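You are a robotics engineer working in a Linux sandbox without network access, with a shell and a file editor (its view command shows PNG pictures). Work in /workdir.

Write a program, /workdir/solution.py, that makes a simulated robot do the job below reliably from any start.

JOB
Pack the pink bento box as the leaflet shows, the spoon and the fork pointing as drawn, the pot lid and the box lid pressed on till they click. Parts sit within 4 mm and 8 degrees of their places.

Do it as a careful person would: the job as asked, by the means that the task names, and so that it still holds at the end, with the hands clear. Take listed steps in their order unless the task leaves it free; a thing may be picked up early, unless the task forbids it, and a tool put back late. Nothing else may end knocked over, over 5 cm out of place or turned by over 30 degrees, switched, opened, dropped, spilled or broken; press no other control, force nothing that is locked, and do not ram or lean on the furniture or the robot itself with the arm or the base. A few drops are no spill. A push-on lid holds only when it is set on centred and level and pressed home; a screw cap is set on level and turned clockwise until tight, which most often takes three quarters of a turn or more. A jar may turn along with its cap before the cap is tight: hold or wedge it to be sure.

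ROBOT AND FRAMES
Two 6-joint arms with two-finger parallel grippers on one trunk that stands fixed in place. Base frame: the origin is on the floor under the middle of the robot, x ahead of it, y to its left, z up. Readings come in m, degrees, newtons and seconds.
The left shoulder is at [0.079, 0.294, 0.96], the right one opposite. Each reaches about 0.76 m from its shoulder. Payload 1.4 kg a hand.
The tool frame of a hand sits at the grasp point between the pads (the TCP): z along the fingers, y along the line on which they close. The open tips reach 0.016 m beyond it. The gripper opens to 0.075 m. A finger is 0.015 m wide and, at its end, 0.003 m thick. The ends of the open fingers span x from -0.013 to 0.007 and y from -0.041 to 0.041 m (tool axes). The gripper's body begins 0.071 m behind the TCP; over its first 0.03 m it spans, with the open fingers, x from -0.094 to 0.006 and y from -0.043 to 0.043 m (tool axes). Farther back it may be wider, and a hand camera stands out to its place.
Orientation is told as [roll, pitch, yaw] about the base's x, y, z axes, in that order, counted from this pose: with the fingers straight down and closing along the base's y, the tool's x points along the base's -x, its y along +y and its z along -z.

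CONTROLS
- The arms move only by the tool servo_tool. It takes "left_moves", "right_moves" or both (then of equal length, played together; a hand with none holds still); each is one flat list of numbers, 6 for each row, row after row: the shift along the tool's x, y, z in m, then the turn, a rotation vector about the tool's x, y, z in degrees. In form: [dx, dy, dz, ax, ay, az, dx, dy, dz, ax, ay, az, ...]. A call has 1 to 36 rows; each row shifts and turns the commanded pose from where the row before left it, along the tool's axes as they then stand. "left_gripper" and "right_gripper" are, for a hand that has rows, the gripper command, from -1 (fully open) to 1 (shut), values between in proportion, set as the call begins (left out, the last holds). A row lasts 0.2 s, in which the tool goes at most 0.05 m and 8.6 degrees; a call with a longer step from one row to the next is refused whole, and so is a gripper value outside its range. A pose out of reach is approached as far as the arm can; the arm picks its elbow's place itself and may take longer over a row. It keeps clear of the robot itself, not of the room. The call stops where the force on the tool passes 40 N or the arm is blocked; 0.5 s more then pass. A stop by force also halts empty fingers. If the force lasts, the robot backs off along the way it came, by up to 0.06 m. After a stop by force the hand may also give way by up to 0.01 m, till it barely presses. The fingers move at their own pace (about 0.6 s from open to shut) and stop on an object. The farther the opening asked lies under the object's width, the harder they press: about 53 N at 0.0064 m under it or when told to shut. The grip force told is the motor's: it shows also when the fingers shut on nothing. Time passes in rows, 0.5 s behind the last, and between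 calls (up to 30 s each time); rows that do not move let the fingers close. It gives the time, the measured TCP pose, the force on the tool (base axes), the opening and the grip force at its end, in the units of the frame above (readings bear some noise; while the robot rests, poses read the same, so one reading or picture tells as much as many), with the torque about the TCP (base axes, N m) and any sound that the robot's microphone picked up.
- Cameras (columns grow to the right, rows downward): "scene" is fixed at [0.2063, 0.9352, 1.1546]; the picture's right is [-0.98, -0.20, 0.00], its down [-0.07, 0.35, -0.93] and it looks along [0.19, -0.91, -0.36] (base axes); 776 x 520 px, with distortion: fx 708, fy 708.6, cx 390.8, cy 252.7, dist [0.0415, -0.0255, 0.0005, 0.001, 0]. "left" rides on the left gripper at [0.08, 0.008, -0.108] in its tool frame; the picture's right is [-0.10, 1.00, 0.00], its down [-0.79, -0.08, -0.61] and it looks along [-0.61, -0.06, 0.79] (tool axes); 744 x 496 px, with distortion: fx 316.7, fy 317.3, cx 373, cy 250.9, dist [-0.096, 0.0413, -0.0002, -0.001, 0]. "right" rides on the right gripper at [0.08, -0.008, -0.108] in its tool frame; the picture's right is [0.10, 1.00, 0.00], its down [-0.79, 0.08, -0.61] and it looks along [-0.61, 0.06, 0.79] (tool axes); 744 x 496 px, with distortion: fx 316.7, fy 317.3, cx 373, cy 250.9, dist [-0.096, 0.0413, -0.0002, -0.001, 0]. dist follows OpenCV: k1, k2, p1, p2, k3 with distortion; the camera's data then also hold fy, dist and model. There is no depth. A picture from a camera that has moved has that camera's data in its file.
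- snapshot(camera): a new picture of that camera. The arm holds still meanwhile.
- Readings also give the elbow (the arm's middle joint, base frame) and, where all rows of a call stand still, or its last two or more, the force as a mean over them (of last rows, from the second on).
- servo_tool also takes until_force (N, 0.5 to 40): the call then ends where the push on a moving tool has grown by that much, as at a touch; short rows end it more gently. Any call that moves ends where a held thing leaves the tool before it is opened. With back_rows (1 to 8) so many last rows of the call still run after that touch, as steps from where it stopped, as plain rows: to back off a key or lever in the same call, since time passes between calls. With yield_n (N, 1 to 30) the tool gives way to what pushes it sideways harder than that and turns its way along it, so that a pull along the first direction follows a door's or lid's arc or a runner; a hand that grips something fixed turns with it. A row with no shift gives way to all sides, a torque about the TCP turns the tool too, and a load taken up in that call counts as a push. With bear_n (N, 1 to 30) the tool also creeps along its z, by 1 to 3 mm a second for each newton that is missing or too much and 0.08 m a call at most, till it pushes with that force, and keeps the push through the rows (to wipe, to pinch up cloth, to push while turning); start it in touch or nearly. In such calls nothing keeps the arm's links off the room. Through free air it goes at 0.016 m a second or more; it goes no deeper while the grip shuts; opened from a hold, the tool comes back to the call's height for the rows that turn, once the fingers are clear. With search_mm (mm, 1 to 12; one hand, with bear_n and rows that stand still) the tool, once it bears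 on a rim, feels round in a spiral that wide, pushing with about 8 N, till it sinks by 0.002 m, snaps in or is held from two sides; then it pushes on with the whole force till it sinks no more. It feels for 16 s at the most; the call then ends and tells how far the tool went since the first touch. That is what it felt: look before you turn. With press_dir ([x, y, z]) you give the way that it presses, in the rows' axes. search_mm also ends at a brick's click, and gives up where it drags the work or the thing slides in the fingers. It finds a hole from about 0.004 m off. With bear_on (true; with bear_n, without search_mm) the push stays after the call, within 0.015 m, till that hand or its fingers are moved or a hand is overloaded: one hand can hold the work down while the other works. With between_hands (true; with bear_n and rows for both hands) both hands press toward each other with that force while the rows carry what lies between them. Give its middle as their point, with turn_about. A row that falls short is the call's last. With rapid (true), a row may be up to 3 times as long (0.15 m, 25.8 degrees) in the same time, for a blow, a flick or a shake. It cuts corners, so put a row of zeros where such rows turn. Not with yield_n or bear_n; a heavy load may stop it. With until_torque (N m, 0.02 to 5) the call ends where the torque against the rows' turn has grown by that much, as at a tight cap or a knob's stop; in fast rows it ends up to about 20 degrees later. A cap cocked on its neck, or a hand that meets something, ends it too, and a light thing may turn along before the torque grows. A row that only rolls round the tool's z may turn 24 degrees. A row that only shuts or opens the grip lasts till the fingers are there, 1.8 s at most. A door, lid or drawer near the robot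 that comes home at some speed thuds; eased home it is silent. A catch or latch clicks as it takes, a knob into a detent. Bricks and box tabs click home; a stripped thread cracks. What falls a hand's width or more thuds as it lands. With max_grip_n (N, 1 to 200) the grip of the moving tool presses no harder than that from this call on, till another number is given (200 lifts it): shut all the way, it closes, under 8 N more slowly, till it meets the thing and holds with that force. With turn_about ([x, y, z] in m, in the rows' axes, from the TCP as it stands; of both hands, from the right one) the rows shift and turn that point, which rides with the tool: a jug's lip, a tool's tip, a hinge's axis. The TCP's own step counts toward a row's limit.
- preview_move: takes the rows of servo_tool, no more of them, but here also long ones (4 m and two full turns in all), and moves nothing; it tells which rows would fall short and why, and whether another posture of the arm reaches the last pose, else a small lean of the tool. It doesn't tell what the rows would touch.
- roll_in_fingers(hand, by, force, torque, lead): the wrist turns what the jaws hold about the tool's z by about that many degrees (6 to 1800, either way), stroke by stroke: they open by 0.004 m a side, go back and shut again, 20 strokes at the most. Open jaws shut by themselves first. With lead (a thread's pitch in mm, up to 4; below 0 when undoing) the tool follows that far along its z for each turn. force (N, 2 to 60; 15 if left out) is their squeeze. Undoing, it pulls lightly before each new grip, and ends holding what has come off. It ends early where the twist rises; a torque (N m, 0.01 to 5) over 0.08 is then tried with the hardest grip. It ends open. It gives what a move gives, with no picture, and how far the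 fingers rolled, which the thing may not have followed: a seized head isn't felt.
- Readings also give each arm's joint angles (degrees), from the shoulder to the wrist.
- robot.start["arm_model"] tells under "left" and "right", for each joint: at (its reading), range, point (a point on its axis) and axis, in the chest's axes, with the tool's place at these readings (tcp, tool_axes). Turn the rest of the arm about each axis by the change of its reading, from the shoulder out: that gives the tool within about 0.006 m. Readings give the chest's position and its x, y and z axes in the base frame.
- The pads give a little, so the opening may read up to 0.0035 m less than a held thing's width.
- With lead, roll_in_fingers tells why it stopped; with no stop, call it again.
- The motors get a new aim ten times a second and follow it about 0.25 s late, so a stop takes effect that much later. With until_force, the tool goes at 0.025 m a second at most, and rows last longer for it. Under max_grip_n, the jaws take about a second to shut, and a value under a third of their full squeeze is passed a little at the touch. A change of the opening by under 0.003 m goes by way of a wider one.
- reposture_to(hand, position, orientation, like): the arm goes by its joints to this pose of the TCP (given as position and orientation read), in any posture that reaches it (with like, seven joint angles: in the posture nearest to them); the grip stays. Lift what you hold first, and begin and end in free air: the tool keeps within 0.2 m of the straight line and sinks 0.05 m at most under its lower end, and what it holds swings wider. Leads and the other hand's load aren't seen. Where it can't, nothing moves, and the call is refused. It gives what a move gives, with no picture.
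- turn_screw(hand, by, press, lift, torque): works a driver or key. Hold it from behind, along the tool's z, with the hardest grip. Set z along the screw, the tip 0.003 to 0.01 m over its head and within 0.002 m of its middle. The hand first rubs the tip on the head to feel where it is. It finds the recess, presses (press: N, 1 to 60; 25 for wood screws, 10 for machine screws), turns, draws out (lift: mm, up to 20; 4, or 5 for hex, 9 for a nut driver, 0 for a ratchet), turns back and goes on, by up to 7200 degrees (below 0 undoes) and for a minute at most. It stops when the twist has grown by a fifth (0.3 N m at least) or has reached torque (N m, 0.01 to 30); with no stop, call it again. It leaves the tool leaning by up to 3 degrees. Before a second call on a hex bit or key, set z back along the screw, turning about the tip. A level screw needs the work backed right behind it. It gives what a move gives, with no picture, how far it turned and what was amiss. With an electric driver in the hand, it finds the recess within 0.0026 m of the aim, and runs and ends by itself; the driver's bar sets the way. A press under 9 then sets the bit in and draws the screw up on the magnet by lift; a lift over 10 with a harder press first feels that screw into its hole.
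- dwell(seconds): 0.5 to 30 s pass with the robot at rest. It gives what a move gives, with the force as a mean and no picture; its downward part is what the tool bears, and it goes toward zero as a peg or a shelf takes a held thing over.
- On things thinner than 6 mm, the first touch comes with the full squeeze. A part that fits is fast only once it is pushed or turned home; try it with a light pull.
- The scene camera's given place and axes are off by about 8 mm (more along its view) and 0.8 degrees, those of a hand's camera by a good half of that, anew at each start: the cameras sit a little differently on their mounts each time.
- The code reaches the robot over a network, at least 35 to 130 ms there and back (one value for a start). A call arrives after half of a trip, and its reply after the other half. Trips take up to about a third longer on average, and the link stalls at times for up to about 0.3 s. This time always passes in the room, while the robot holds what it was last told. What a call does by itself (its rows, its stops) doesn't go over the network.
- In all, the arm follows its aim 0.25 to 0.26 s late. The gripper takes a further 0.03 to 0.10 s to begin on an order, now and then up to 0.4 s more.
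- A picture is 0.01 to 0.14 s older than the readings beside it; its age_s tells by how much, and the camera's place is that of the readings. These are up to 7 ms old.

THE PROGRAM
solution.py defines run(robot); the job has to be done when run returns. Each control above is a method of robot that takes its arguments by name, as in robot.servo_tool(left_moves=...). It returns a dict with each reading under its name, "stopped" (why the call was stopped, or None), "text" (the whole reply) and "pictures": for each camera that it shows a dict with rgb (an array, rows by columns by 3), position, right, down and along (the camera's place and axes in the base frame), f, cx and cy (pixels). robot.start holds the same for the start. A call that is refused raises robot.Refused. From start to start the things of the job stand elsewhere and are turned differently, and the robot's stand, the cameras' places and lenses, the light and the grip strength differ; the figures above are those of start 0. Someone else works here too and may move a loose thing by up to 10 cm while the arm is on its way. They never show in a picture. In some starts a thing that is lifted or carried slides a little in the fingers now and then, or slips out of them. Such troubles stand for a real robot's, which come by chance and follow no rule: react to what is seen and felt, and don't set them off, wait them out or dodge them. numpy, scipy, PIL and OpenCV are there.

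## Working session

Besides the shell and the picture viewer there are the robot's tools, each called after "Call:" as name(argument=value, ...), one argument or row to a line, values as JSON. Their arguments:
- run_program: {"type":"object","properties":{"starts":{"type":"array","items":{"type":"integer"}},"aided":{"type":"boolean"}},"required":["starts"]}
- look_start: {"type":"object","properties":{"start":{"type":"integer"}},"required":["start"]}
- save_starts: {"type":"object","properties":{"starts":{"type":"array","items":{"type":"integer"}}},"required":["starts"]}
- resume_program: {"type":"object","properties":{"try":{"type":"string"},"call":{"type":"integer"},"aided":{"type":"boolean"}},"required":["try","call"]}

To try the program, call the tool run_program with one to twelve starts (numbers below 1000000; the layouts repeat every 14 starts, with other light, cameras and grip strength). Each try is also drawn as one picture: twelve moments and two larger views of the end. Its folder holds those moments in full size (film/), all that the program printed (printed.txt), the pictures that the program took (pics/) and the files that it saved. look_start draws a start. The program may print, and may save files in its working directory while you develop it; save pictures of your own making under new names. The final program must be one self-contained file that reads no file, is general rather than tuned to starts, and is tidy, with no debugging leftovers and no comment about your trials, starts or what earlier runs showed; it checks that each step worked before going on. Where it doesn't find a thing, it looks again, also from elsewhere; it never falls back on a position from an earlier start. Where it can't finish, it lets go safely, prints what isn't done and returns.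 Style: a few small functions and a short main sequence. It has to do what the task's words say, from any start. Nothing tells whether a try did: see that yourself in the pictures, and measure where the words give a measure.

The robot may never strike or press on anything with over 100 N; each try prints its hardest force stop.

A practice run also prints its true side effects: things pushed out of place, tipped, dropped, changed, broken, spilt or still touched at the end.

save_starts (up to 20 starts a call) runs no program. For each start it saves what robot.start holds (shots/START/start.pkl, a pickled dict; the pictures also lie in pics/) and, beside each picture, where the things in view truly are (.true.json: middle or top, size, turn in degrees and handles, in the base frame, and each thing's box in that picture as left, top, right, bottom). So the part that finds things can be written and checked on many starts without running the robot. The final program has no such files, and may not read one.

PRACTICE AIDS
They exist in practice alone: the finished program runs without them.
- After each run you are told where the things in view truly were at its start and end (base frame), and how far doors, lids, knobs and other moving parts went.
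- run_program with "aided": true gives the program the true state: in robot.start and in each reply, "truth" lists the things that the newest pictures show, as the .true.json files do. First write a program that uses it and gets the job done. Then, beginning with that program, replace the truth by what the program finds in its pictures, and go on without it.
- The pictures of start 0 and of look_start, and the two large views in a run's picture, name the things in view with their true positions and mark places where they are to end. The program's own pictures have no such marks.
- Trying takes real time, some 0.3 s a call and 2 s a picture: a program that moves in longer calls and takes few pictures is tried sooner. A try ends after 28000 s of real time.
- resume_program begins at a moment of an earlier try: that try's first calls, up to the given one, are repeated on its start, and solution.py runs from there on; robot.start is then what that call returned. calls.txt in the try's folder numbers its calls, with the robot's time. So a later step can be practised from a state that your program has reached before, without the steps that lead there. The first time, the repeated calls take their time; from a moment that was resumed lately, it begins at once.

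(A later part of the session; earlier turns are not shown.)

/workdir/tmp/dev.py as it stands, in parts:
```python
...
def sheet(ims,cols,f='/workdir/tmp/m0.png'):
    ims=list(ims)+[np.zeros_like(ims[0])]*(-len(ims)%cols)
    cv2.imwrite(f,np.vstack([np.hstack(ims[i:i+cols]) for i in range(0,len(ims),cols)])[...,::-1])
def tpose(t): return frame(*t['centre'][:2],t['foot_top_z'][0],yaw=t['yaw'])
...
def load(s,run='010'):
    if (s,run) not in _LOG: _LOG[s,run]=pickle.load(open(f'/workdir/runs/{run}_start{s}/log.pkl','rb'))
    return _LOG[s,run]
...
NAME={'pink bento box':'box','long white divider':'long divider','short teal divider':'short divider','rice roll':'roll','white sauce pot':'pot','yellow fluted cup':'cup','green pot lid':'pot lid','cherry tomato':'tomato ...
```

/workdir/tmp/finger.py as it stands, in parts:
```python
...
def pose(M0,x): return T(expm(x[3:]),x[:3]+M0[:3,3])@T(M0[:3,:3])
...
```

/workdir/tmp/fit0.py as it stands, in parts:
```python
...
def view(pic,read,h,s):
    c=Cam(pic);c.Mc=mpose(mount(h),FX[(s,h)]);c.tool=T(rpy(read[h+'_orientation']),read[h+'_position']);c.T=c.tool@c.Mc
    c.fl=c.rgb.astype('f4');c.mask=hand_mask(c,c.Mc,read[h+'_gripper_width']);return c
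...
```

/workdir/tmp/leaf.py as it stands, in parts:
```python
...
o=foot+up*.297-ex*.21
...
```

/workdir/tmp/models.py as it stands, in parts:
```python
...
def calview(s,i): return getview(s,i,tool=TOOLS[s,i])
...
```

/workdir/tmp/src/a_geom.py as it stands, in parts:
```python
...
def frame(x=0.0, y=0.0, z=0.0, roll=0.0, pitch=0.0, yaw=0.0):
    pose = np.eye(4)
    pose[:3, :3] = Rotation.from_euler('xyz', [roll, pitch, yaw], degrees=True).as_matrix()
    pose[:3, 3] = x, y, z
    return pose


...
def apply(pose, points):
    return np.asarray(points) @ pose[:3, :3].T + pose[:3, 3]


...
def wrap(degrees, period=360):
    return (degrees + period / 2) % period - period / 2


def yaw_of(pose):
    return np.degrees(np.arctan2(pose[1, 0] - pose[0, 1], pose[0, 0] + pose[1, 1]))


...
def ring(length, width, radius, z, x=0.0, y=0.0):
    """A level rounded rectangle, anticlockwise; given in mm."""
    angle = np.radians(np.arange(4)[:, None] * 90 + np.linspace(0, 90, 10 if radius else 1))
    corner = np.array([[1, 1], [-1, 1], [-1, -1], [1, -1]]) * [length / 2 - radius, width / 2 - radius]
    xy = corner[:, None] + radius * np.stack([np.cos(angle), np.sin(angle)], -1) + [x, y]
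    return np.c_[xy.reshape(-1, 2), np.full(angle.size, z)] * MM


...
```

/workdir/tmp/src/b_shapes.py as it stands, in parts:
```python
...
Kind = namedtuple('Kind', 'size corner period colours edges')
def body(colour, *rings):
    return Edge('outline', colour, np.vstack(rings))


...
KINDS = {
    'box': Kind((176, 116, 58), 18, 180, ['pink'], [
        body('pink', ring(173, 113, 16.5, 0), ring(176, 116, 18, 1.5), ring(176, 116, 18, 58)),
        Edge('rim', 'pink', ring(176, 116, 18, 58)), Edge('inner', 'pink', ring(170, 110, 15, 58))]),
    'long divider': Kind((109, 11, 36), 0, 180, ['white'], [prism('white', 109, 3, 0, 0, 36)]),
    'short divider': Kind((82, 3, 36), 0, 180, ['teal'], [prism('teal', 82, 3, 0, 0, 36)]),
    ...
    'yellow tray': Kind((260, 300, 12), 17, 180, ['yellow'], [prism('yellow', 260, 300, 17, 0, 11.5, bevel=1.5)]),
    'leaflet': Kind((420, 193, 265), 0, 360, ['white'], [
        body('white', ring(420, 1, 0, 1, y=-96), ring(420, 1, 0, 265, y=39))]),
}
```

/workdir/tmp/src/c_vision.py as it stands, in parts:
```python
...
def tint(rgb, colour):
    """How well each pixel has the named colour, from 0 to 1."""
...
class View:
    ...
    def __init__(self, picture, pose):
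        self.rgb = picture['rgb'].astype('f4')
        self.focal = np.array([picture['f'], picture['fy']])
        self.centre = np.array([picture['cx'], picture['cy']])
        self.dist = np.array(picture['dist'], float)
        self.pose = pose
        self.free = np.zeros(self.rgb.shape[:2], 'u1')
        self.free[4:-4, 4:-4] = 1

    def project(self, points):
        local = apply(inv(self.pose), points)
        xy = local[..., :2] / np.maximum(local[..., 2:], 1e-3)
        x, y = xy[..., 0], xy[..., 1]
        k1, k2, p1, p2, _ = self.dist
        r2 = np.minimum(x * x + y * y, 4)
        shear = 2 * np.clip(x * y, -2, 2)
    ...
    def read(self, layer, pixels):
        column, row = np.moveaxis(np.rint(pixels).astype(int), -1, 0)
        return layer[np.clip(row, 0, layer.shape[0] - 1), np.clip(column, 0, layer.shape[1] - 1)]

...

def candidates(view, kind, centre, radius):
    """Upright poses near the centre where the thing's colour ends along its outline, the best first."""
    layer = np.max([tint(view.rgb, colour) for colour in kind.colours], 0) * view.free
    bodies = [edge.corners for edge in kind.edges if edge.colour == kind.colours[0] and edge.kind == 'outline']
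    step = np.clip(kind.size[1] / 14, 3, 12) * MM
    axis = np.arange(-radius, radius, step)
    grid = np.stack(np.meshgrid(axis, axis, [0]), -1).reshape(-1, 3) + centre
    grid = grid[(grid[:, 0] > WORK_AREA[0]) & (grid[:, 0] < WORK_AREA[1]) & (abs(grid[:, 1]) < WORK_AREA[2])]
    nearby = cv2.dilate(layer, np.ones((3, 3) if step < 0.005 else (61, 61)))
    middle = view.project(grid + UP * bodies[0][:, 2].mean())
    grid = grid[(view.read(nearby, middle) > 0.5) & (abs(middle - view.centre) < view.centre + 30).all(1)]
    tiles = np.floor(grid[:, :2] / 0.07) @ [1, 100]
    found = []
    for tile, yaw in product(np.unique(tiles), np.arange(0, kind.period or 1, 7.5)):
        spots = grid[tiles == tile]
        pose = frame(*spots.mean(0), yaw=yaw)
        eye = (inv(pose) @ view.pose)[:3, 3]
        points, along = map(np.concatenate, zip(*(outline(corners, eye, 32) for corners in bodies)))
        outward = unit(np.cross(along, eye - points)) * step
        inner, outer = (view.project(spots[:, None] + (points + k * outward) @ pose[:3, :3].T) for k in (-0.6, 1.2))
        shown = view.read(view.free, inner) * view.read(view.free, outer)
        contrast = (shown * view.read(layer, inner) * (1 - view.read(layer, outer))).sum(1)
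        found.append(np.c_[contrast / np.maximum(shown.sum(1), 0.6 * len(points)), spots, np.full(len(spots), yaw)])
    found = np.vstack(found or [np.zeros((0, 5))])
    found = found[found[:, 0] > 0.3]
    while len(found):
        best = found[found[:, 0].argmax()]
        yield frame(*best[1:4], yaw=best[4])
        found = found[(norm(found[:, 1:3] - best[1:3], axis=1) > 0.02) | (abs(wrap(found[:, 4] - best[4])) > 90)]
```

```bash
kill -- -$(cat /tmp/bash_jobs.1000/787f3829bcb5/pid); sleep 1; cd /workdir/tmp; cat models.py | head -60; cat > t.py <<'E'
from models import *
from itertools import islice
s=14
for i,l in enumerate(load(s)):
    if l['tag']!='survey':continue
    v=calview(s,i)
    for nm,k in KINDS.items():
        t0=time.time();c=list(islice(candidates(v,k,np.array([.5,0,TABLE+.002]),.7),8));print(nm,len(c),round(time.time()-t0,2),flush=True)
    break
E
OMP_NUM_THREADS=1 OPENBLAS_NUM_THREADS=1 timeout 200 python t.py
```

```text
from dev import *
def m_box(r=18,t=3,rb=1.5,H=58,dL=0.,dW=0.,tap=0.): return [body('pink',ring(176+dL-2*rb-2*tap,116+dW-2*rb-2*tap,r-rb-tap,0),ring(176+dL-2*tap,116+dW-2*tap,r-tap,rb),ring(176+dL,116+dW,r,H)),Edge('rim','pink',ring(176+dL,116+dW,r,H)),Edge('inner','pink',ring(176+dL-2*t,116+dW-2*t,r-t,H))]
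def m_deck(r=14,t=3,W=108): return [prism('cream',168,W,r,0,t)]
def m_lid(r=22,h=8,H=12.5,c=3.5,hl=53,hw=16,W=125,ht=27,hc=1.5): return [body('teal',ring(185,W,r,0),ring(185,W,r,h),ring(185-2*c,W-2*c,r-c,H)),body('white',ring(hl,hw,hw/2,H),ring(hl,hw,hw/2,ht-hc),ring(hl-2*hc,hw-2*hc,hw/2-hc,ht))]
def m_blue(r=16,h=13,b=2,W=260): return [body('blue',ring(W-2*b,300-2*b,r-b,0),ring(W,300,r,b),ring(W,300,r,h))]
def m_yellow(r=16,h=11,b=2,W=260): return [body('yellow',ring(W-2*b,300-2*b,r-b,0),ring(W,300,r,b),ring(W,300,r,h))]
BIG={'pink bento box':m_box,'cream cutlery deck':m_deck,'teal bento lid':m_lid,'blue tray':m_blue,'yellow tray':m_yellow}
import inspect
def tune(model,cases,spread,steps=(1,.5,.25),keys=None):
    P={k:float(p.default) for k,p in inspect.signature(model).parameters.items()}
    def ev(P):
        E=model(**P);F=[fit(v,E,M,spread,3) for v,M in cases];return np.mean([f.score for f in F]),F
    best,F=ev(P);print(model.__name__,len(cases),'start',round(best,3))
    for st in steps:
        for k in keys or P:
            for d in(st,-st):
                moved=False
                while True:
                    Q=dict(P);Q[k]+=d;sc,G=ev(Q)
                    if sc>best+2e-4: best,P,F,moved=sc,Q,G,True;cases[:]=[(v,f.pose) for (v,_),f in zip(cases,F)]
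                    else: break
                if moved: break
    print(round(best,3),P);return P
TOOLS=pickle.load(open('/workdir/tmp/tools.pkl','rb'))
def calview(s,i): return getview(s,i,tool=TOOLS[s,i])
def m_roll(D=34,H=28,d=32.5): return [prism('black',D,D,D/2,0,H),body('white',disc(d,H))]
def m_pot(D=32,H=21,d=26,c=.5): return [body('white',disc(D-2*c,0),disc(D,c),disc(D,H)),Edge('inner','white',disc(d,H))]
def m_cap(D=34,H=16,lo=6,c=2,d=25): return [body('green',disc(d,0),disc(D,lo),disc(D,H-c),disc(D-2*c,H))]
def m_cup(D=43.5,H=22,b=35,d=40): return [body('yellow',disc(b,0),disc(D,H)),Edge('inner','yellow',disc(d,H))]
def m_tomato(D=27,H=24,f=0.): return [body('red',*[disc(D*np.cos(a),H/2+H/2*np.sin(a)*(1+f/20)) for a in np.radians(np.arange(-75,76,15))])]
def m_long(L=109,t=3,H=36,rw=7.5,rt=11): return [prism('white',L,t,0,0,H)]
def m_short(L=82,t=3,H=36): return [prism('teal',L,t,0,0,H)]
def m_spoon(hl=86,hw=14,H=11.5,c=1.5,bl=37,bw=26,bz=8,e=61.5):
    return [body('blue',ring(hl-2*c,hw-2*c,hw/2-c,0,e-hl/2),ring(hl,hw,hw/2,c,e-hl/2),ring(hl,hw,hw/2,H-c,e-hl/2),ring(hl-2*c,hw-2*c,hw/2-c,H,e-hl/2)),body('blue',disc(bw,bz)*[bl/bw,1,1]+[(bl/2-e)*MM,0,0])]
def m_fork(hl=86,hw=14,H=11.5,c=1.5,bl=37,bw=22,z0=4,z1=8,e=61):
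    return [body('orange',ring(hl-2*c,hw-2*c,hw/2-c,0,e-hl/2),ring(hl,hw,hw/2,c,e-hl/2),ring(hl,hw,hw/2,H-c,e-hl/2),ring(hl-2*c,hw-2*c,hw/2-c,H,e-hl/2)),prism('orange',bl,bw,0,z0,z1,bl/2-e)]
SMALL={'rice roll':m_roll,'white sauce pot':m_pot,'green pot lid':m_cap,'yellow fluted cup':m_cup,'cherry tomato':m_tomato,'long white divider':m_long,'short teal divider':m_short,'blue baby spoon':m_spoon,'orange baby fork':m_fork,'teal bento lid':m_lid}
box 8 1.31
long divider 8 5.92
short divider 8 1.58
roll 8 0.34
pot 8 0.34
cup 6 0.09
pot lid 8 0.12
tomato 6 0.08
deck 8 6.59
fork 0 1.12
spoon 8 8.91
lid 8 2.82
blue tray 8 1.93
yellow tray 8 2.17
leaflet 8 6.71
```

View /workdir/start0/pics/000_scene.png

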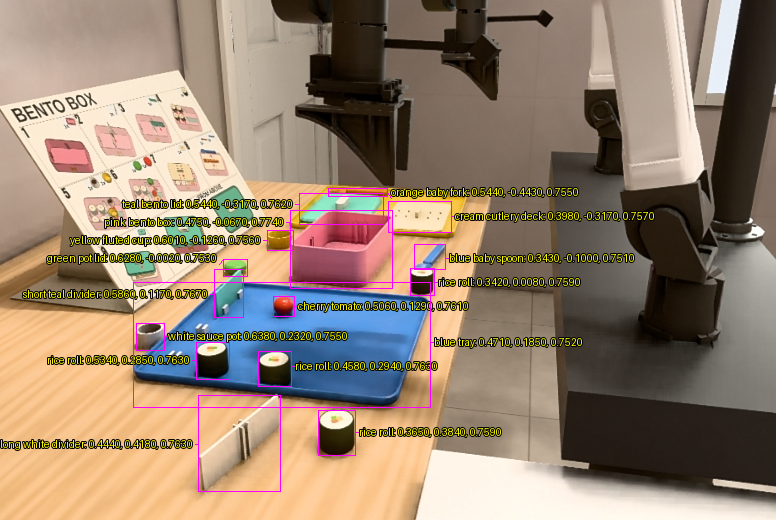

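```bash
cd /workdir/tmp; cat > t.py <<'E'
import json,glob,numpy as np
from dev import *
for s in range(14):
    T={}
    for f in glob.glob(f'/workdir/shots/{s}/pics/*.true.json'):
        d=json.load(open(f)); d=d if isinstance(d,list) else d.get('things',d)
        for t in d: T[t['name'],tuple(np.round(t['centre'],2))]=t
    tr={n:t for (n,_),t in T.items() if 'tray' in n}
    on={k:[] for k in list(tr)+['-']}
    for (n,_),t in T.items():
        if 'tray' in n or 'leaf' in n: continue
        w='-'
        for k,r in tr.items():
            p=apply(inv(tpose(r)),t['centre'])
            if abs(p[0])<.13 and abs(p[1])<.15: w=k
        on[w].append(NAME[n])
    print(s,{k:(tr[k]['centre'][:2],round(tr[k]['yaw'])) for k in tr}); print('   ',on)
E
python t.py
```

```text
0 {'blue tray': ([0.471, 0.185], -90)}
    {'blue tray': ['short divider', 'roll', 'roll', 'tomato'], '-': ['box', 'long divider', 'roll', 'roll', 'cup', 'pot', 'deck', 'spoon', 'fork', 'pot lid', 'lid']}
1 {'blue tray': ([0.471, 0.335], -90)}
    {'blue tray': ['short divider', 'roll', 'roll', 'tomato'], '-': ['box', 'long divider', 'roll', 'roll', 'cup', 'pot', 'deck', 'spoon', 'fork', 'pot lid', 'lid']}
2 {'yellow tray': ([0.471, -0.345], -90)}
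    {'yellow tray': ['deck', 'spoon', 'fork', 'lid'], '-': ['box', 'long divider', 'short divider', 'roll', 'roll', 'roll', 'roll', 'cup', 'tomato', 'pot', 'pot lid']}
3 {'blue tray': ([0.471, 0.185], -90)}
    {'blue tray': ['short divider', 'roll', 'roll', 'cup'], '-': ['box', 'long divider', 'roll', 'roll', 'tomato', 'pot', 'deck', 'spoon', 'fork', 'pot lid', 'lid']}
4 {'yellow tray': ([0.471, -0.195], -90)}
    {'yellow tray': ['deck', 'spoon', 'lid'], '-': ['box', 'long divider', 'short divider', 'roll', 'roll', 'roll', 'roll', 'cup', 'tomato', 'pot', 'fork', 'pot lid']}
5 {'yellow tray': ([0.521, -0.345], -90)}
    {'yellow tray': ['deck', 'spoon', 'fork', 'lid'], '-': ['box', 'long divider', 'short divider', 'roll', 'roll', 'roll', 'roll', 'cup', 'tomato', 'pot', 'pot lid']}
6 {'yellow tray': ([0.471, -0.345], -90)}
    {'yellow tray': ['deck', 'lid'], '-': ['box', 'long divider', 'short divider', 'roll', 'roll', 'roll', 'roll', 'cup', 'tomato', 'pot', 'spoon', 'fork', 'pot lid']}
7 {'blue tray': ([0.471, 0.235], -90)}
    {'blue tray': ['short divider', 'roll', 'roll', 'roll', 'tomato'], '-': ['box', 'long divider', 'roll', 'cup', 'pot', 'deck', 'spoon', 'fork', 'pot lid', 'lid']}
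8 {'blue tray': ([0.421, 0.235], -90)}
    {'blue tray': ['short divider', 'roll'], '-': ['box', 'long divider', 'roll', 'roll', 'roll', 'cup', 'tomato', 'pot', 'deck', 'spoon', 'fork', 'pot lid', 'lid']}
9 {'blue tray': ([0.471, 0.185], -90)}
    {'blue tray': ['long divider', 'short divider', 'roll', 'roll'], '-': ['box', 'roll', 'roll', 'cup', 'tomato', 'pot', 'deck', 'spoon', 'fork', 'pot lid', 'lid']}
10 {'blue tray': ([0.471, 0.285], -90)}
    {'blue tray': ['long divider', 'short divider', 'roll', 'pot'], '-': ['box', 'roll', 'roll', 'roll', 'cup', 'tomato', 'deck', 'spoon', 'fork', 'pot lid', 'lid']}
11 {'blue tray': ([0.421, 0.235], -90)}
    {'blue tray': ['short divider', 'roll', 'tomato', 'pot', 'pot lid'], '-': ['box', 'long divider', 'roll', 'roll', 'roll', 'cup', 'deck', 'spoon', 'fork', 'lid']}
12 {'blue tray': ([0.457, 0.231], -91)}
    {'blue tray': ['short divider', 'roll', 'roll', 'roll', 'roll', 'tomato', 'pot lid'], '-': ['box', 'long divider', 'cup', 'pot', 'deck', 'spoon', 'fork', 'lid']}
13 {'yellow tray': ([0.415, -0.221], -88)}
    {'yellow tray': ['deck', 'fork', 'lid'], '-': ['box', 'long divider', 'short divider', 'roll', 'roll', 'roll', 'roll', 'cup', 'tomato', 'pot', 'spoon', 'pot lid']}
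```

```bash
cd /workdir/tmp; cat > t.py <<'E'
import json,glob,numpy as np
from models import *
for s in range(14):
    T={}
    for f in glob.glob(f'/workdir/shots/{s}/pics/*.true.json'):
        d=json.load(open(f)); d=d if isinstance(d,list) else d.get('things',d)
        for t in d: T[t['name']]=t
    t=T.get('bento box leaflet'); print(s,t and (t['centre'],t['size'],t['yaw']), T['pink bento box']['centre'],T['pink bento box']['yaw'])
ims=[]
for i,l in enumerate(load(15)):
    if l['tag']=='survey':
        v=calview(15,i); im=np.clip(v.rgb,0,255).astype('u1'); ims.append(cv2.resize(im[::-1,::-1],None,fx=.66,fy=.66,interpolation=cv2.INTER_AREA))
sheet(ims,4)
E
python t.py
```

```text
0 None [0.475, -0.067, 0.774] 86.0
1 None [0.521, 0.071, 0.774] 38.0
2 None [0.394, -0.086, 0.774] 58.0
3 None [0.501, -0.09, 0.774] 147.0
4 None [0.507, 0.064, 0.774] 86.0
5 None [0.577, -0.098, 0.774] 85.0
6 None [0.529, -0.064, 0.774] -157.0
7 None [0.563, -0.043, 0.774] 75.0
8 None [0.372, -0.049, 0.774] 90.0
9 None [0.537, -0.069, 0.774] 16.0
10 None [0.487, 0.012, 0.774] -93.0
11 None [0.427, -0.011, 0.774] -91.0
12 None [0.472, -0.02, 0.774] -177.0
13 None [0.422, 0.026, 0.774] -83.0
```

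View /workdir/tmp/m0.png

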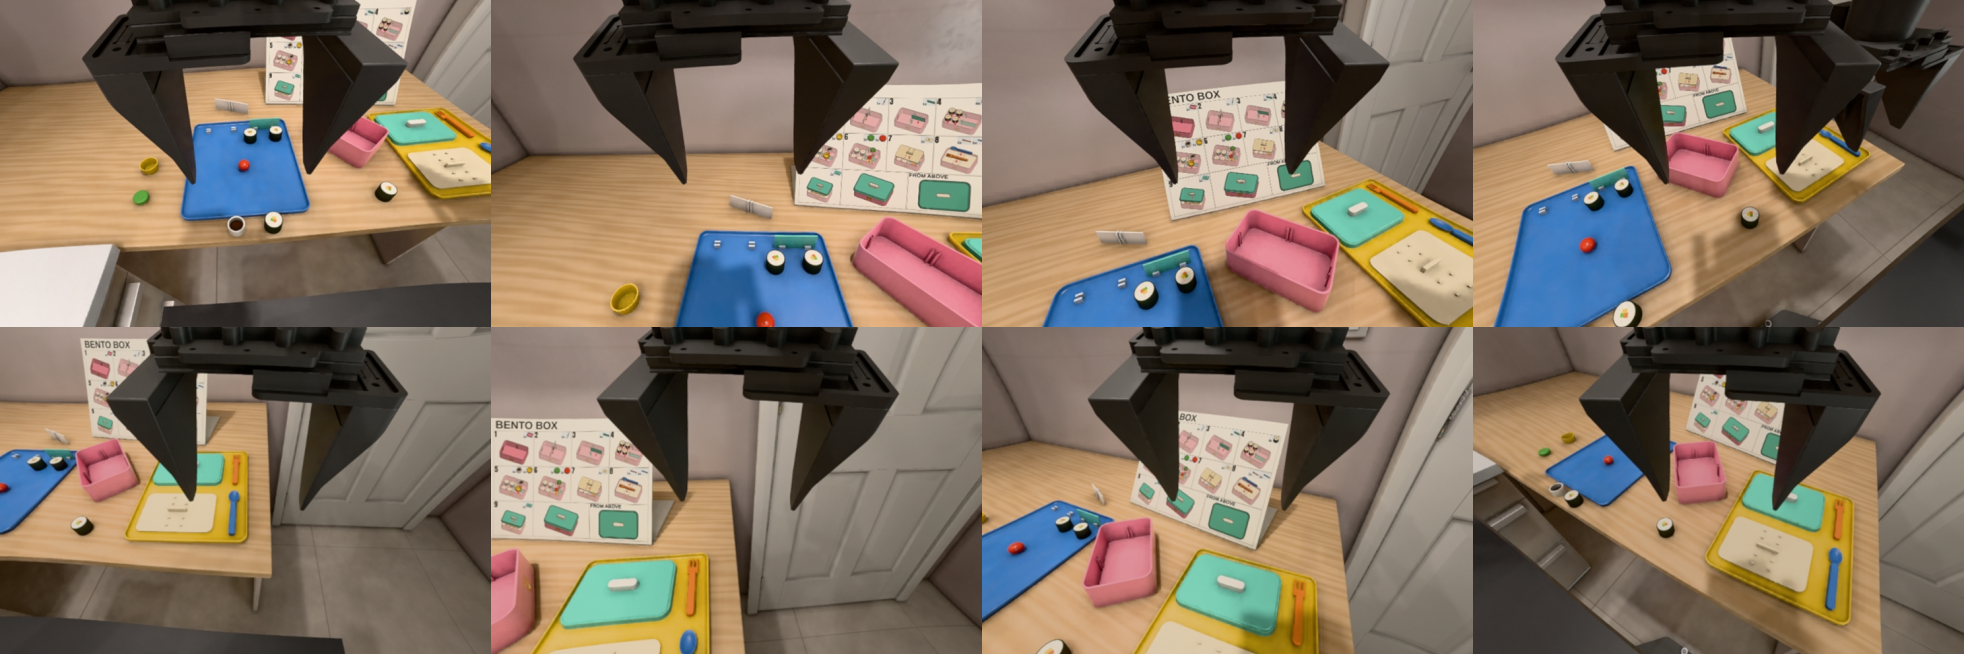

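```bash
cd /workdir/tmp; python - <<'E'
s=open('src/c_vision.py').read()
i=s.index('def candidates')
s=s[:i]+'''def candidates(view, kind, centre, radius):
    """Upright poses near the centre where the thing's colour fills its footprint, the best first."""
    bodies = [edge.corners for edge in kind.edges if edge.colour == kind.colours[0] and edge.kind == 'outline']
    step = np.clip(kind.size[0] / 30, 2.5, 8) * MM
    half = int(kind.size[0] * 0.75 * MM / step) + 4
    radius += half * step
    x = np.arange(max(centre[0] - radius, WORK_AREA[0]), min(centre[0] + radius, WORK_AREA[1]), step)
    y = np.arange(max(centre[1] - radius, -WORK_AREA[2]), min(centre[1] + radius, WORK_AREA[2]), step)
    grid = np.stack(np.meshgrid(x, y, [centre[2]]), -1)[:, :, 0]
    layer = np.max([view.layer(colour) for colour in kind.colours], 0)
    filled = shown = 1
    for share in (0.25, 0.75):
        pixels = view.project(grid + UP * share * bodies[0][:, 2].max()).astype('f4')
        filled = np.minimum(filled, cv2.remap(layer, pixels, None, cv2.INTER_LINEAR))
        shown = np.minimum(shown, cv2.remap(view.free, pixels, None, cv2.INTER_NEAREST))
    signed = ((2 * filled - 1) * shown).astype('f4')
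    yaws, scores = np.arange(0, kind.period or 1, 6), []
    for yaw in yaws:
        shape = np.zeros((2 * half + 1,) * 2, 'u1')
        for corners in bodies:
            cells = apply(frame(yaw=yaw), corners)[:, :2] / step + half
            cv2.fillConvexPoly(shape, cv2.convexHull(np.rint(16 * cells).astype('i4')), 1, shift=4)
        inside = (shape - cv2.erode(shape, None, iterations=3)).astype('f4')
        outside = (cv2.dilate(shape, None, iterations=3) - cv2.dilate(shape, None)).astype('f4')
        scores.append(cv2.filter2D(signed, -1, inside / inside.sum() - outside / outside.sum(),
                                   borderType=cv2.BORDER_CONSTANT) / 2)
    scores = np.array(scores) * (norm(grid - centre, axis=2) < radius - half * step)
    while scores.max() > 0.25:
        turn, row, column = np.unravel_index(scores.argmax(), scores.shape)
        yield frame(*grid[row, column], yaw=yaws[turn])
        near = norm(grid - grid[row, column], axis=2) < max(0.02, kind.size[0] * MM / 3)
        scores[(abs(wrap(yaws - yaws[turn])) < (90 if kind.period == 360 else 999))[:, None, None] & near] = 0
'''
s=s.replace('''        self.free[4:-4, 4:-4] = 1
''','''        self.free[4:-4, 4:-4] = 1
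        self.layers = {}

    def layer(self, colour):
        if colour not in self.layers:
            self.layers[colour] = tint(self.rgb, colour)
        return self.layers[colour]
''')
open('src/c_vision.py','w').write(s)
s=open('src/b_shapes.py').read()
s=s.replace("""    'leaflet': Kind((420, 193, 265), 0, 360, ['white'], [
        body('white', ring(420, 1, 0, 1, y=-96), ring(420, 1, 0, 265, y=39))]),""","""    'leaflet': Kind((420, 193, 265), 0, 360, ['white'], [
        body('white', ring(420, 1, 0, 1, y=-96), ring(420, 1, 0, 60, y=-66))]),""")
open('src/b_shapes.py','w').write(s)
E
cat > t.py <<'E'
from models import *
from itertools import islice
s=14
for s in range(14,20):
  print([(t['centre'],t['size'],t['yaw']) for l in load(s)[:10] for t in l['truth'] if 'leaf' in t['name']][:1])
for i,l in enumerate(load(s)):
    if l['tag']!='survey':continue
    v=calview(s,i)
    for nm,k in KINDS.items():
        t0=time.time();c=list(islice(candidates(v,k,np.array([.5,0,TABLE+.002]),.7),8));print(nm,len(c),round(time.time()-t0,2),flush=True)
    break
E
export OMP_NUM_THREADS=1 OPENBLAS_NUM_THREADS=1; timeout 200 python t.py
```

```text
[]
[]
[]
[]
[]
[]
box 3 0.18
long divider 8 0.37
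short divider 8 0.77
roll 8 0.13
pot 8 0.13
cup 8 0.15
pot lid 8 0.12
tomato 8 0.11
deck 8 0.14
fork 8 0.38
spoon 8 0.45
lid 7 0.11
blue tray 3 0.06
yellow tray 1 0.06
leaflet 8 0.14
```

```bash
cd /workdir/tmp; cat > t.py <<'E'
from models import *
from itertools import islice
cv2.setNumThreads(1)
S=list(map(int,sys.argv[1:]));out=[]
for s in S:
    TT={}
    for l in load(s)[:10]:
        for t in l['truth']: TT[NAME[t['name']],tuple(np.round(t['centre'],2))]=t
    for i,l in enumerate(load(s)):
        if l['tag']!='survey':continue
        v=calview(s,i)
        for nm,k in KINDS.items():
            t0=time.time()
            for rank,g in enumerate(islice(candidates(v,k,np.array([.5,0,TABLE+.002]),.7),8 if nm=='roll' else 4)):
                f=fit(v,k.edges,g,[.01,.01,.003,.01,.01,.1],6 if k.size[0]<100 else 12)
                d=[(norm(f.pose[:2,3]-t['centre'][:2])*1e3,abs(wrap(yaw_of(f.pose)-t['yaw'],k.period)) if k.period else 0) for (n,_),t in TT.items() if n==nm] or [(-1,0)]
                out.append((s,i,nm,rank,f.score,f.seen,*min(d),norm(f.pose[:3,3]-v.pose[:3,3]),time.time()-t0,f.pose))
pickle.dump(out,open(f'det{S[0]}.pkl','wb'))
E
cat > t2.py <<'E'
from models import *
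D=sum([pickle.load(open(f'det{s}.pkl','rb')) for s in (14,17)],[])
for nm in KINDS:
    d=[r for r in D if r[2]==nm]
    if d[0][6]<0 or nm=='leaflet':
        for s in range(14,20): print(nm,s,[(np.round(r[10][:2,3],2).tolist(),round(yaw_of(r[10])),round(r[4],2),round(r[5],1)) for r in sorted(d,key=lambda r:-r[4]*r[5]) if r[0]==s][:5])
        continue
    good=[r for r in d if r[6]<10 and r[7]<10];bad=[r for r in d if r[6]>25 or r[7]>30]
    q=lambda r:r[4]*min(r[5]/.8,1)
    print(nm,'good',len(good),'ranks',np.bincount([r[3] for r in good]),'best per start',np.round([max([q(r) for r in good if r[0]==s]+[0]) for s in range(14,20)],2),'n',[len([r for r in good if r[0]==s and q(r)>.5]) for s in range(14,20)])
    print('     bad',[(r[0],r[1],round(q(r),2),np.round(r[10][:2,3],2).tolist()) for r in sorted(bad,key=lambda r:-q(r))[:5]])
E
export OMP_NUM_THREADS=1 OPENBLAS_NUM_THREADS=1; time (python t.py 14 15 16 & python t.py 17 18 19; wait); python t2.py | sed 's/np.float64//g'
```

```text
box good 46 ranks [42  4] best per start [0.9  0.91 0.88 0.91 0.81 0.91] n [7, 7, 5, 9, 6, 7]
     bad [(14, 9, (0.57), [0.5, -0.1]), (16, 6, (0.55), [0.4, -0.13]), (14, 8, (0.54), [0.47, -0.11]), (15, 9, (0.53), [0.48, 0.08]), (14, 7, (0.5), [0.44, -0.1])]
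long divider good 29 ranks [20  7  0  2] best per start [0.91 0.98 0.95 0.97 0.97 1.  ] n [2, 7, 4, 6, 4, 6]
     bad [(18, 3, (0.58), [0.67, 0.23]), (19, 3, (0.58), [0.47, 0.27]), (14, 3, (0.57), [0.7, 0.11]), (14, 7, (0.57), [0.69, 0.02]), (14, 9, (0.55), [0.7, 0.03])]
short divider good 30 ranks [24  2  0  4] best per start [0.98 0.92 0.97 0.96 0.91 0.98] n [6, 6, 5, 4, 5, 4]
     bad [(19, 5, (0.67), [0.73, -0.32]), (16, 5, (0.66), [0.74, -0.04]), (19, 4, (0.66), [0.72, -0.32]), (15, 4, (0.66), [0.75, 0.05]), (15, 6, (0.66), [0.79, 0.24])]
roll good 115 ranks [33 31 22 14  7  5  3] best per start [0.8  0.78 0.8  0.8  0.78 0.79] n [19, 19, 25, 23, 9, 19]
     bad [(17, 3, (0.42), [0.49, 0.37]), (17, 2, (0.39), [0.49, 0.37]), (16, 6, (0.36), [0.54, -0.31]), (16, 2, (0.36), [0.37, 0.37]), (19, 6, (0.35), [0.59, -0.33])]
pot good 20 ranks [10  4  6] best per start [0.84 0.97 1.   0.97 0.78 0.91] n [7, 2, 3, 4, 1, 3]
     bad [(14, 9, (0.59), [0.34, 0.01]), (14, 4, (0.57), [0.54, 0.29]), (16, 9, (0.51), [0.67, 0.19]), (19, 6, (0.51), [0.48, 0.2]), (15, 3, (0.5), [0.67, 0.33])]
cup good 30 ranks [27  2  0  1] best per start [0.88 0.95 1.   0.8  0.66 0.69] n [4, 2, 5, 5, 5, 5]
     bad [(16, 5, (0.5), [0.34, -0.43]), (19, 5, (0.5), [0.39, -0.43]), (15, 4, (0.47), [0.6, -0.27]), (14, 9, (0.46), [0.34, -0.24]), (18, 5, (0.44), [0.58, -0.29])]
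pot lid good 28 ranks [28] best per start [1.   1.   1.   1.   0.99 0.99] n [6, 1, 7, 3, 4, 7]
     bad [(18, 9, (0.69), [0.8, 0.17]), (15, 8, (0.69), [0.6, 0.28]), (16, 6, (0.69), [0.61, 0.16]), (15, 6, (0.67), [0.61, 0.31]), (18, 8, (0.67), [0.6, 0.28])]
tomato good 29 ranks [21  6  2] best per start [1.   1.   1.   1.   0.99 1.  ] n [6, 4, 5, 4, 4, 6]
     bad [(14, 9, (0.66), [0.54, -0.07]), (14, 6, (0.66), [0.48, 0.02]), (18, 2, (0.65), [0.52, -0.03]), (14, 5, (0.62), [0.54, -0.08]), (14, 9, (0.56), [0.48, 0.03])]
deck good 27 ranks [24  1  2] best per start [1. 1. 1. 1. 1. 1.] n [4, 5, 4, 4, 5, 5]
     bad [(18, 8, (0.7), [0.54, -0.17]), (17, 5, (0.67), [0.21, -0.39]), (15, 2, (0.6), [0.79, 0.18]), (16, 9, (0.6), [0.74, -0.23]), (14, 7, (0.6), [0.76, -0.21])]
fork good 32 ranks [18 11  2  1] best per start [0.84 0.83 0.84 0.87 0.82 0.84] n [3, 7, 4, 4, 7, 7]
     bad [(17, 4, (0.87), [0.63, -0.47]), (14, 4, (0.81), [0.54, -0.45]), (16, 4, (0.8), [0.54, -0.45]), (19, 4, (0.78), [0.59, -0.44]), (17, 2, (0.77), [0.63, -0.47])]
spoon good 12 ranks [6 4 2] best per start [0.95 0.93 0.9  0.95 0.91 0.9 ] n [4, 2, 1, 2, 2, 1]
     bad [(16, 5, (0.87), [0.4, -0.45]), (17, 5, (0.82), [0.4, -0.45]), (14, 5, (0.69), [0.34, -0.1]), (14, 2, (0.67), [0.34, -0.1]), (14, 6, (0.65), [0.34, -0.1])]
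lid good 39 ranks [37  1  0  1] best per start [1. 1. 1. 1. 1. 1.] n [5, 7, 6, 6, 7, 7]
     bad [(17, 9, (0.49), [0.75, -0.21]), (17, 6, (0.44), [0.75, -0.18]), (19, 7, (0.43), [0.79, -0.27]), (19, 9, (0.43), [0.6, -0.35]), (16, 6, (0.42), [0.74, -0.13])]
blue tray good 40 ranks [40] best per start [0.99 0.96 1.   1.   1.   0.96] n [7, 6, 7, 6, 5, 7]
     bad [(16, 5, (0.5), [0.43, 0.19]), (17, 6, (0.47), [0.54, 0.19]), (19, 9, (0.46), [0.52, 0.13]), (15, 8, (0.44), [0.54, 0.34]), (18, 2, (0.44), [0.47, 0.27])]
yellow tray good 32 ranks [30  2] best per start [0.97 0.94 0.93 0.93 0.99 0.95] n [4, 7, 4, 5, 6, 5]
     bad [(18, 9, (0.49), [0.61, -0.2]), (15, 9, (0.49), [0.61, -0.18]), (17, 6, (0.46), [0.32, -0.35]), (15, 9, (0.45), [0.33, -0.19]), (16, 4, (0.45), [0.6, -0.34])]
leaflet 14 [([0.77, -0.6], -180, (0.45), (1.0)), ([0.76, -0.42], 0, (0.46), (1.0)), ([0.86, -0.18], -4, (0.5), (0.8)), ([0.85, -0.19], -8, (0.54), (0.8)), ([0.33, 0.59], -90, (0.39), (1.0))]
leaflet 15 [([0.55, -0.46], 180, (0.4), (1.0)), ([0.74, -0.27], 0, (0.53), (0.8)), ([0.75, -0.46], -180, (0.52), (0.8)), ([0.73, -0.46], 180, (0.39), (1.0)), ([0.69, -0.46], 180, (0.54), (0.7))]
leaflet 16 [([0.84, -0.19], -7, (0.43), (1.0)), ([0.85, -0.2], -11, (0.41), (1.0)), ([0.68, -0.61], 180, (0.46), (0.9)), ([0.73, -0.18], -11, (0.37), (1.0)), ([0.32, -0.18], -90, (0.34), (1.0))]
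leaflet 17 [([0.84, -0.26], -14, (0.44), (1.0)), ([0.83, -0.26], -16, (0.44), (1.0)), ([0.33, 0.6], -90, (0.43), (0.8)), ([0.66, -0.38], 164, (0.32), (1.0)), ([0.32, -0.23], -90, (0.29), (1.0))]
leaflet 18 [([0.61, -0.46], -180, (0.45), (0.9)), ([0.75, 0.42], 42, (0.42), (1.0)), ([0.85, 0.32], -138, (0.41), (1.0)), ([0.86, 0.21], -175, (0.41), (1.0)), ([0.85, 0.22], -171, (0.4), (1.0))]
leaflet 19 [([0.76, -0.47], 163, (0.46), (1.0)), ([0.72, -0.46], 164, (0.41), (1.0)), ([0.9, -0.32], -5, (0.4), (1.0)), ([0.86, -0.5], 164, (0.38), (1.0)), ([0.75, -0.46], 175, (0.38), (1.0))]
real	1m35.804s
user	3m1.134s
sys	0m2.525s
```

```bash
cd /workdir/tmp; cat > t3.py <<'E'
from models import *
ims=[]
for s in range(14,20):
  for i in (4,8):
    v=calview(s,i); im=np.clip(v.rgb,0,255).astype('u1'); ims.append(cv2.resize(im[::-1,::-1],None,fx=.66,fy=.66,interpolation=cv2.INTER_AREA))
sheet(ims,4)
E
python t3.py; grep -h -i leaf /workdir/runs/*/printed.txt | head; grep -rl leaflet /workdir/shots/*/pics/*.json /workdir/start0/pics/*.json | head -3; cat leaf2.py | head -30
```

```text
    L=[t for t in T if 'leaflet' in t['name']][0]; print(L)
[{'name': 'bento box leaflet', 'centre': [0.709, -0.013, 0.878], 'size': [0.42, 0.193, 0.265], 'yaw': -97.0, 'tilt': 0, 'foot_top_z': [0.745, 1.01]}]
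[{'name': 'bento box leaflet', 'centre': [0.709, -0.013, 0.878], 'size': [0.42, 0.193, 0.265], 'yaw': -97.0, 'tilt': 0, 'foot_top_z': [0.745, 1.01]}]
[{'name': 'bento box leaflet', 'centre': [0.709, -0.013, 0.878], 'size': [0.42, 0.193, 0.265], 'yaw': -97.0, 'tilt': 0, 'foot_top_z': [0.745, 1.01]}]
[{'name': 'bento box leaflet', 'centre': [0.709, -0.013, 0.878], 'size': [0.42, 0.193, 0.265], 'yaw': -97.0, 'tilt': 0, 'foot_top_z': [0.745, 1.01]}]
[{'name': 'bento box leaflet', 'centre': [0.709, -0.013, 0.878], 'size': [0.42, 0.193, 0.265], 'yaw': -97.0, 'tilt': 0, 'foot_top_z': [0.745, 1.01]}]
[{'name': 'bento box leaflet', 'centre': [0.709, -0.013, 0.878], 'size': [0.42, 0.193, 0.265], 'yaw': -97.0, 'tilt': 0, 'foot_top_z': [0.745, 1.01]}]
[{'name': 'bento box leaflet', 'centre': [0.709, -0.013, 0.878], 'size': [0.42, 0.193, 0.265], 'yaw': -97.0, 'tilt': 0, 'foot_top_z': [0.745, 1.01]}]
[{'name': 'bento box leaflet', 'centre': [0.709, -0.013, 0.878], 'size': [0.42, 0.193, 0.265], 'yaw': -97.0, 'tilt': 0, 'foot_top_z': [0.745, 1.01]}]
[{'name': 'bento box leaflet', 'centre': [0.713, -0.01, 0.878], 'size': [0.42, 0.193, 0.265], 'yaw': -97.0, 'tilt': 0, 'foot_top_z': [0.745, 1.01]}]
import sys;sys.path.insert(0,'tmp')
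from vis import *
from scipy.optimize import minimize
from scipy.ndimage import map_coordinates as mc, gaussian_filter as gf
out=pickle.load(open('tmp/leaf.pkl','rb'));S=9;PW,PH=100,85
def pan(i,n): r,c=divmod(n-1,4);return out[i][r*PH*S:(r+1)*PH*S,c*PW*S:(c+1)*PW*S]
def circ(x,y,z,r): a=np.linspace(0,2*np.pi,60,endpoint=False);return np.c_[x+r*np.cos(a),y+r*np.sin(a),z+0*a]
ims=[]
for vi,n,A0 in((2,6,[445,411]),(4,6,[443,411]),(5,6,[443,411]),(4,8,[447,440])):
    im=pan(vi,n);g=np.log(im.astype(float).mean(2)+5);valid=gf((im.max(2)>0)*1.,8)>.99
    def run(x,sg):
        ridge=(gf(g,sg)-gf(g,sg*2.5))*valid
        def curves(x):
            A=x[:8].reshape(2,4);r=x[8]*1e-3;t=x[9]*1e-3
            top=rrect(.176,.116,r,0,.002);inn=rrect(.176-2*t,.116-2*t,r-t,0,.002);bot=rrect(.176,.116,r,-.058,.002)
            f=lambda P:P*10@A[:,:3].T+A[:,3]
            b=f(bot);D=np.roll(b,-1,0)-b
            return f(top),f(inn),b[D[:,0]>0.5]
        def cost(x): return sum(mc(ridge,c.T[::-1],order=1).mean() for c in curves(x))
        x=minimize(cost,x,method='Powell',options=dict(direc=np.eye(10)*1.0,xtol=1e-2)).x if sg<3 else minimize(cost,x,method='Nelder-Mead',options=dict(initial_simplex=np.vstack([x,x+np.diag([3]*8+[1,.1])]),maxfev=1500)).x
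        return x,curves(x)
    x=np.array([310,116,0,A0[0],88,-258,-186,A0[1],18,3.])
    for sg in(5,3.1):x,cs=run(x,sg)
    print(vi,n,x.round(1));A=x[:8].reshape(2,4)
    im=im.copy()
    for c in cs:
        for u in c:cv2.circle(im,tuple(u.round().astype(int)),1,(0,255,0),-1)
    if n==6:
        ridge=gf(g,3)-gf(g,7)
        for nm,p,z,r in(('roll',(-.063,.027),.031,.017),('roll',(-.022,.027),.031,.017),('roll',(-.063,-.027),.031,.017),('roll',(-.022,-.027),.031,.017),('pot',(.044,.028),.024,.016),('cup',(.044,-.028),.025,.022)):
```

View /workdir/tmp/m0.png

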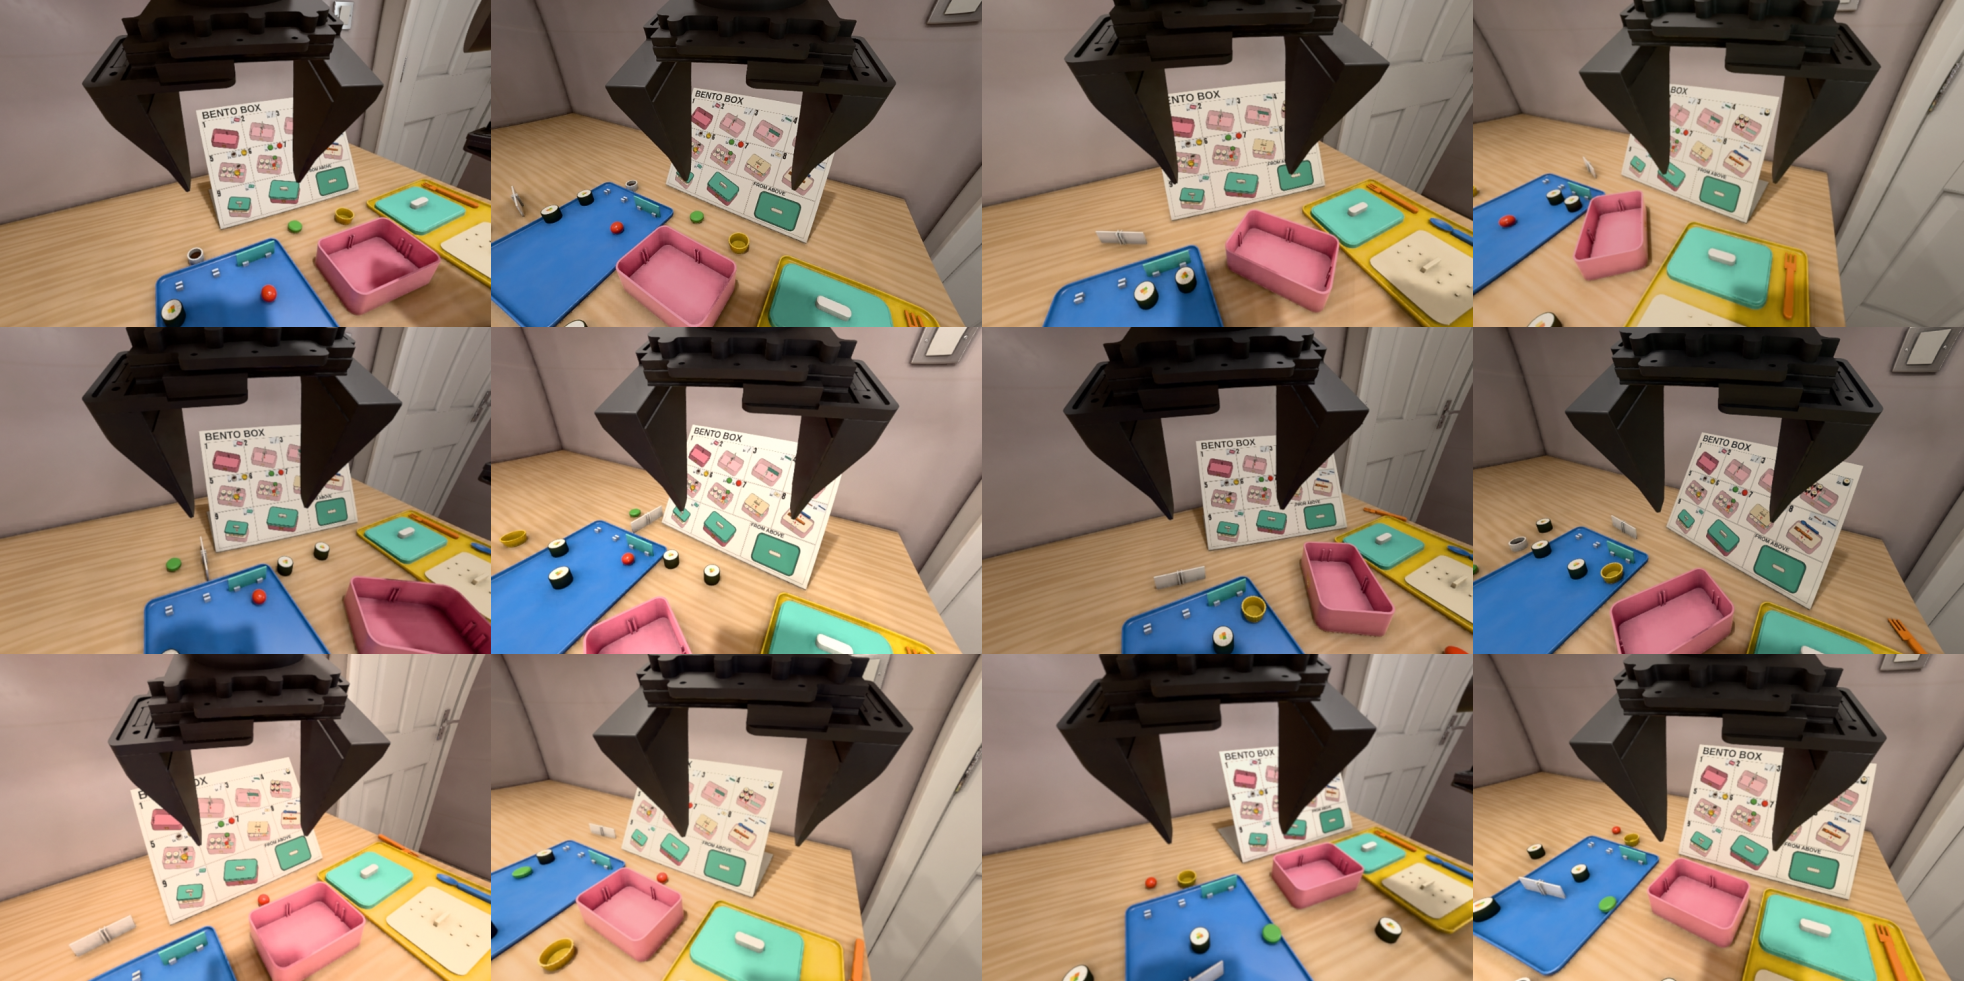

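```bash
cd /workdir/tmp; cat > t3.py <<'E'
from models import *
out=pickle.load(open('leaf.pkl','rb'));print([o.shape for o in out]);
im=out[4];cv2.imwrite('m0.png',cv2.resize(im,None,fx=1/4.5,fy=1/4.5,interpolation=cv2.INTER_AREA)[...,::-1])
E
python t3.py; cat leaf.py | head -30
```

```text
import sys;sys.path.insert(0,'tmp')
from fit0 import *
from scipy.optimize import least_squares
L=pickle.load(open('runs/006_start13/log.pkl','rb'))
yaw=-97;ex=rz(yaw)@[1,0,0];ey=rz(yaw)@[0,1,0];c=np.array([.709,-.013,0])
foot=c-ey*.0965+[0,0,.745];up=ey*np.sin(np.radians(27))+np.array([0,0,np.cos(np.radians(27))])
o=foot+up*.297-ex*.21
def mp(cam,u,v):
    P=o+u[...,None]*ex/1e3-v[...,None]*up/1e3
    return cam.proj(ap(inv(cam.T),P)).astype('f4')
# grid corners picked in the montage (px): (col,row)->px
def tomm(p,k): 
    p=np.array(p,float)-[847*(k%2),462*(k//2)];return p/.55/3.5-10
picks={1:(0,{(0,0):(63,97),(1,0):(234,93),(4,0):(790,79),(0,1):(54,245),(1,1):(231,243),(2,1):(417,241),(3,1):(610,240),(2,2):(420,404),(3,2):(620,405)}),
 2:(1,{(0,0):(910,97),(1,0):(1081,93),(4,0):(1637,77),(0,1):(901,245),(1,1):(1078,243),(2,1):(1264,241),(3,1):(1457,240),(2,2):(1267,404),(3,2):(1467,405)}),
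 4:(2,{(0,0):(76,564),(1,0):(247,551),(2,0):(424,539),(4,0):(791,512),(0,1):(77,714),(1,1):(250,705),(2,1):(429,693),(3,1):(613,684),(1,2):(252,864),(2,2):(433,856)}),
 5:(3,{(0,0):(966,583),(1,0):(1128,571),(3,0):(1469,544),(1,1):(1130,720),(2,1):(1298,709),(3,1):(1475,698),(2,2):(1303,866),(3,2):(1482,857),(4,2):(1668,848)})}
S=9;PW,PH=100,85
out={}
for i,(k,pk) in picks.items():
    l=L[i];cam=view(l['pic'],l['read'],l['cam'],13)
    src=np.array([[a*PW,b*PH] for a,b in pk],float);dst=np.array([tomm(p,k) for p in pk.values()])
    H,_=cv2.findHomography(src,dst)
    print(i,np.abs(cv2.perspectiveTransform(src[None],H)[0]-dst).max())
    U,V=np.meshgrid(np.arange(0,4*PW*S)/S,np.arange(0,2*PH*S)/S)
    q=cv2.perspectiveTransform(np.stack([U,V],-1),H);uv=mp(cam,q[...,0],q[...,1])
    out[i]=cv2.remap(cam.rgb,uv[...,0],uv[...,1],cv2.INTER_LANCZOS4)
pickle.dump(out,open('tmp/leaf.pkl','wb'))
def pan(i,n): r,c=divmod(n-1,4);return out[i][r*PH*S:(r+1)*PH*S,c*PW*S:(c+1)*PW*S]
save(np.vstack([np.hstack([pan(2,5),pan(2,6)]),np.hstack([pan(4,6),pan(4,8)])]),rot=False)Traceback (most recent call last):
  File "/workdir/tmp/t3.py", line 2, in <module>
    out=pickle.load(open('leaf.pkl','rb'));print([o.shape for o in out]);
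                                                  ^^^^^^^
AttributeError: 'int' object has no attribute 'shape'
```

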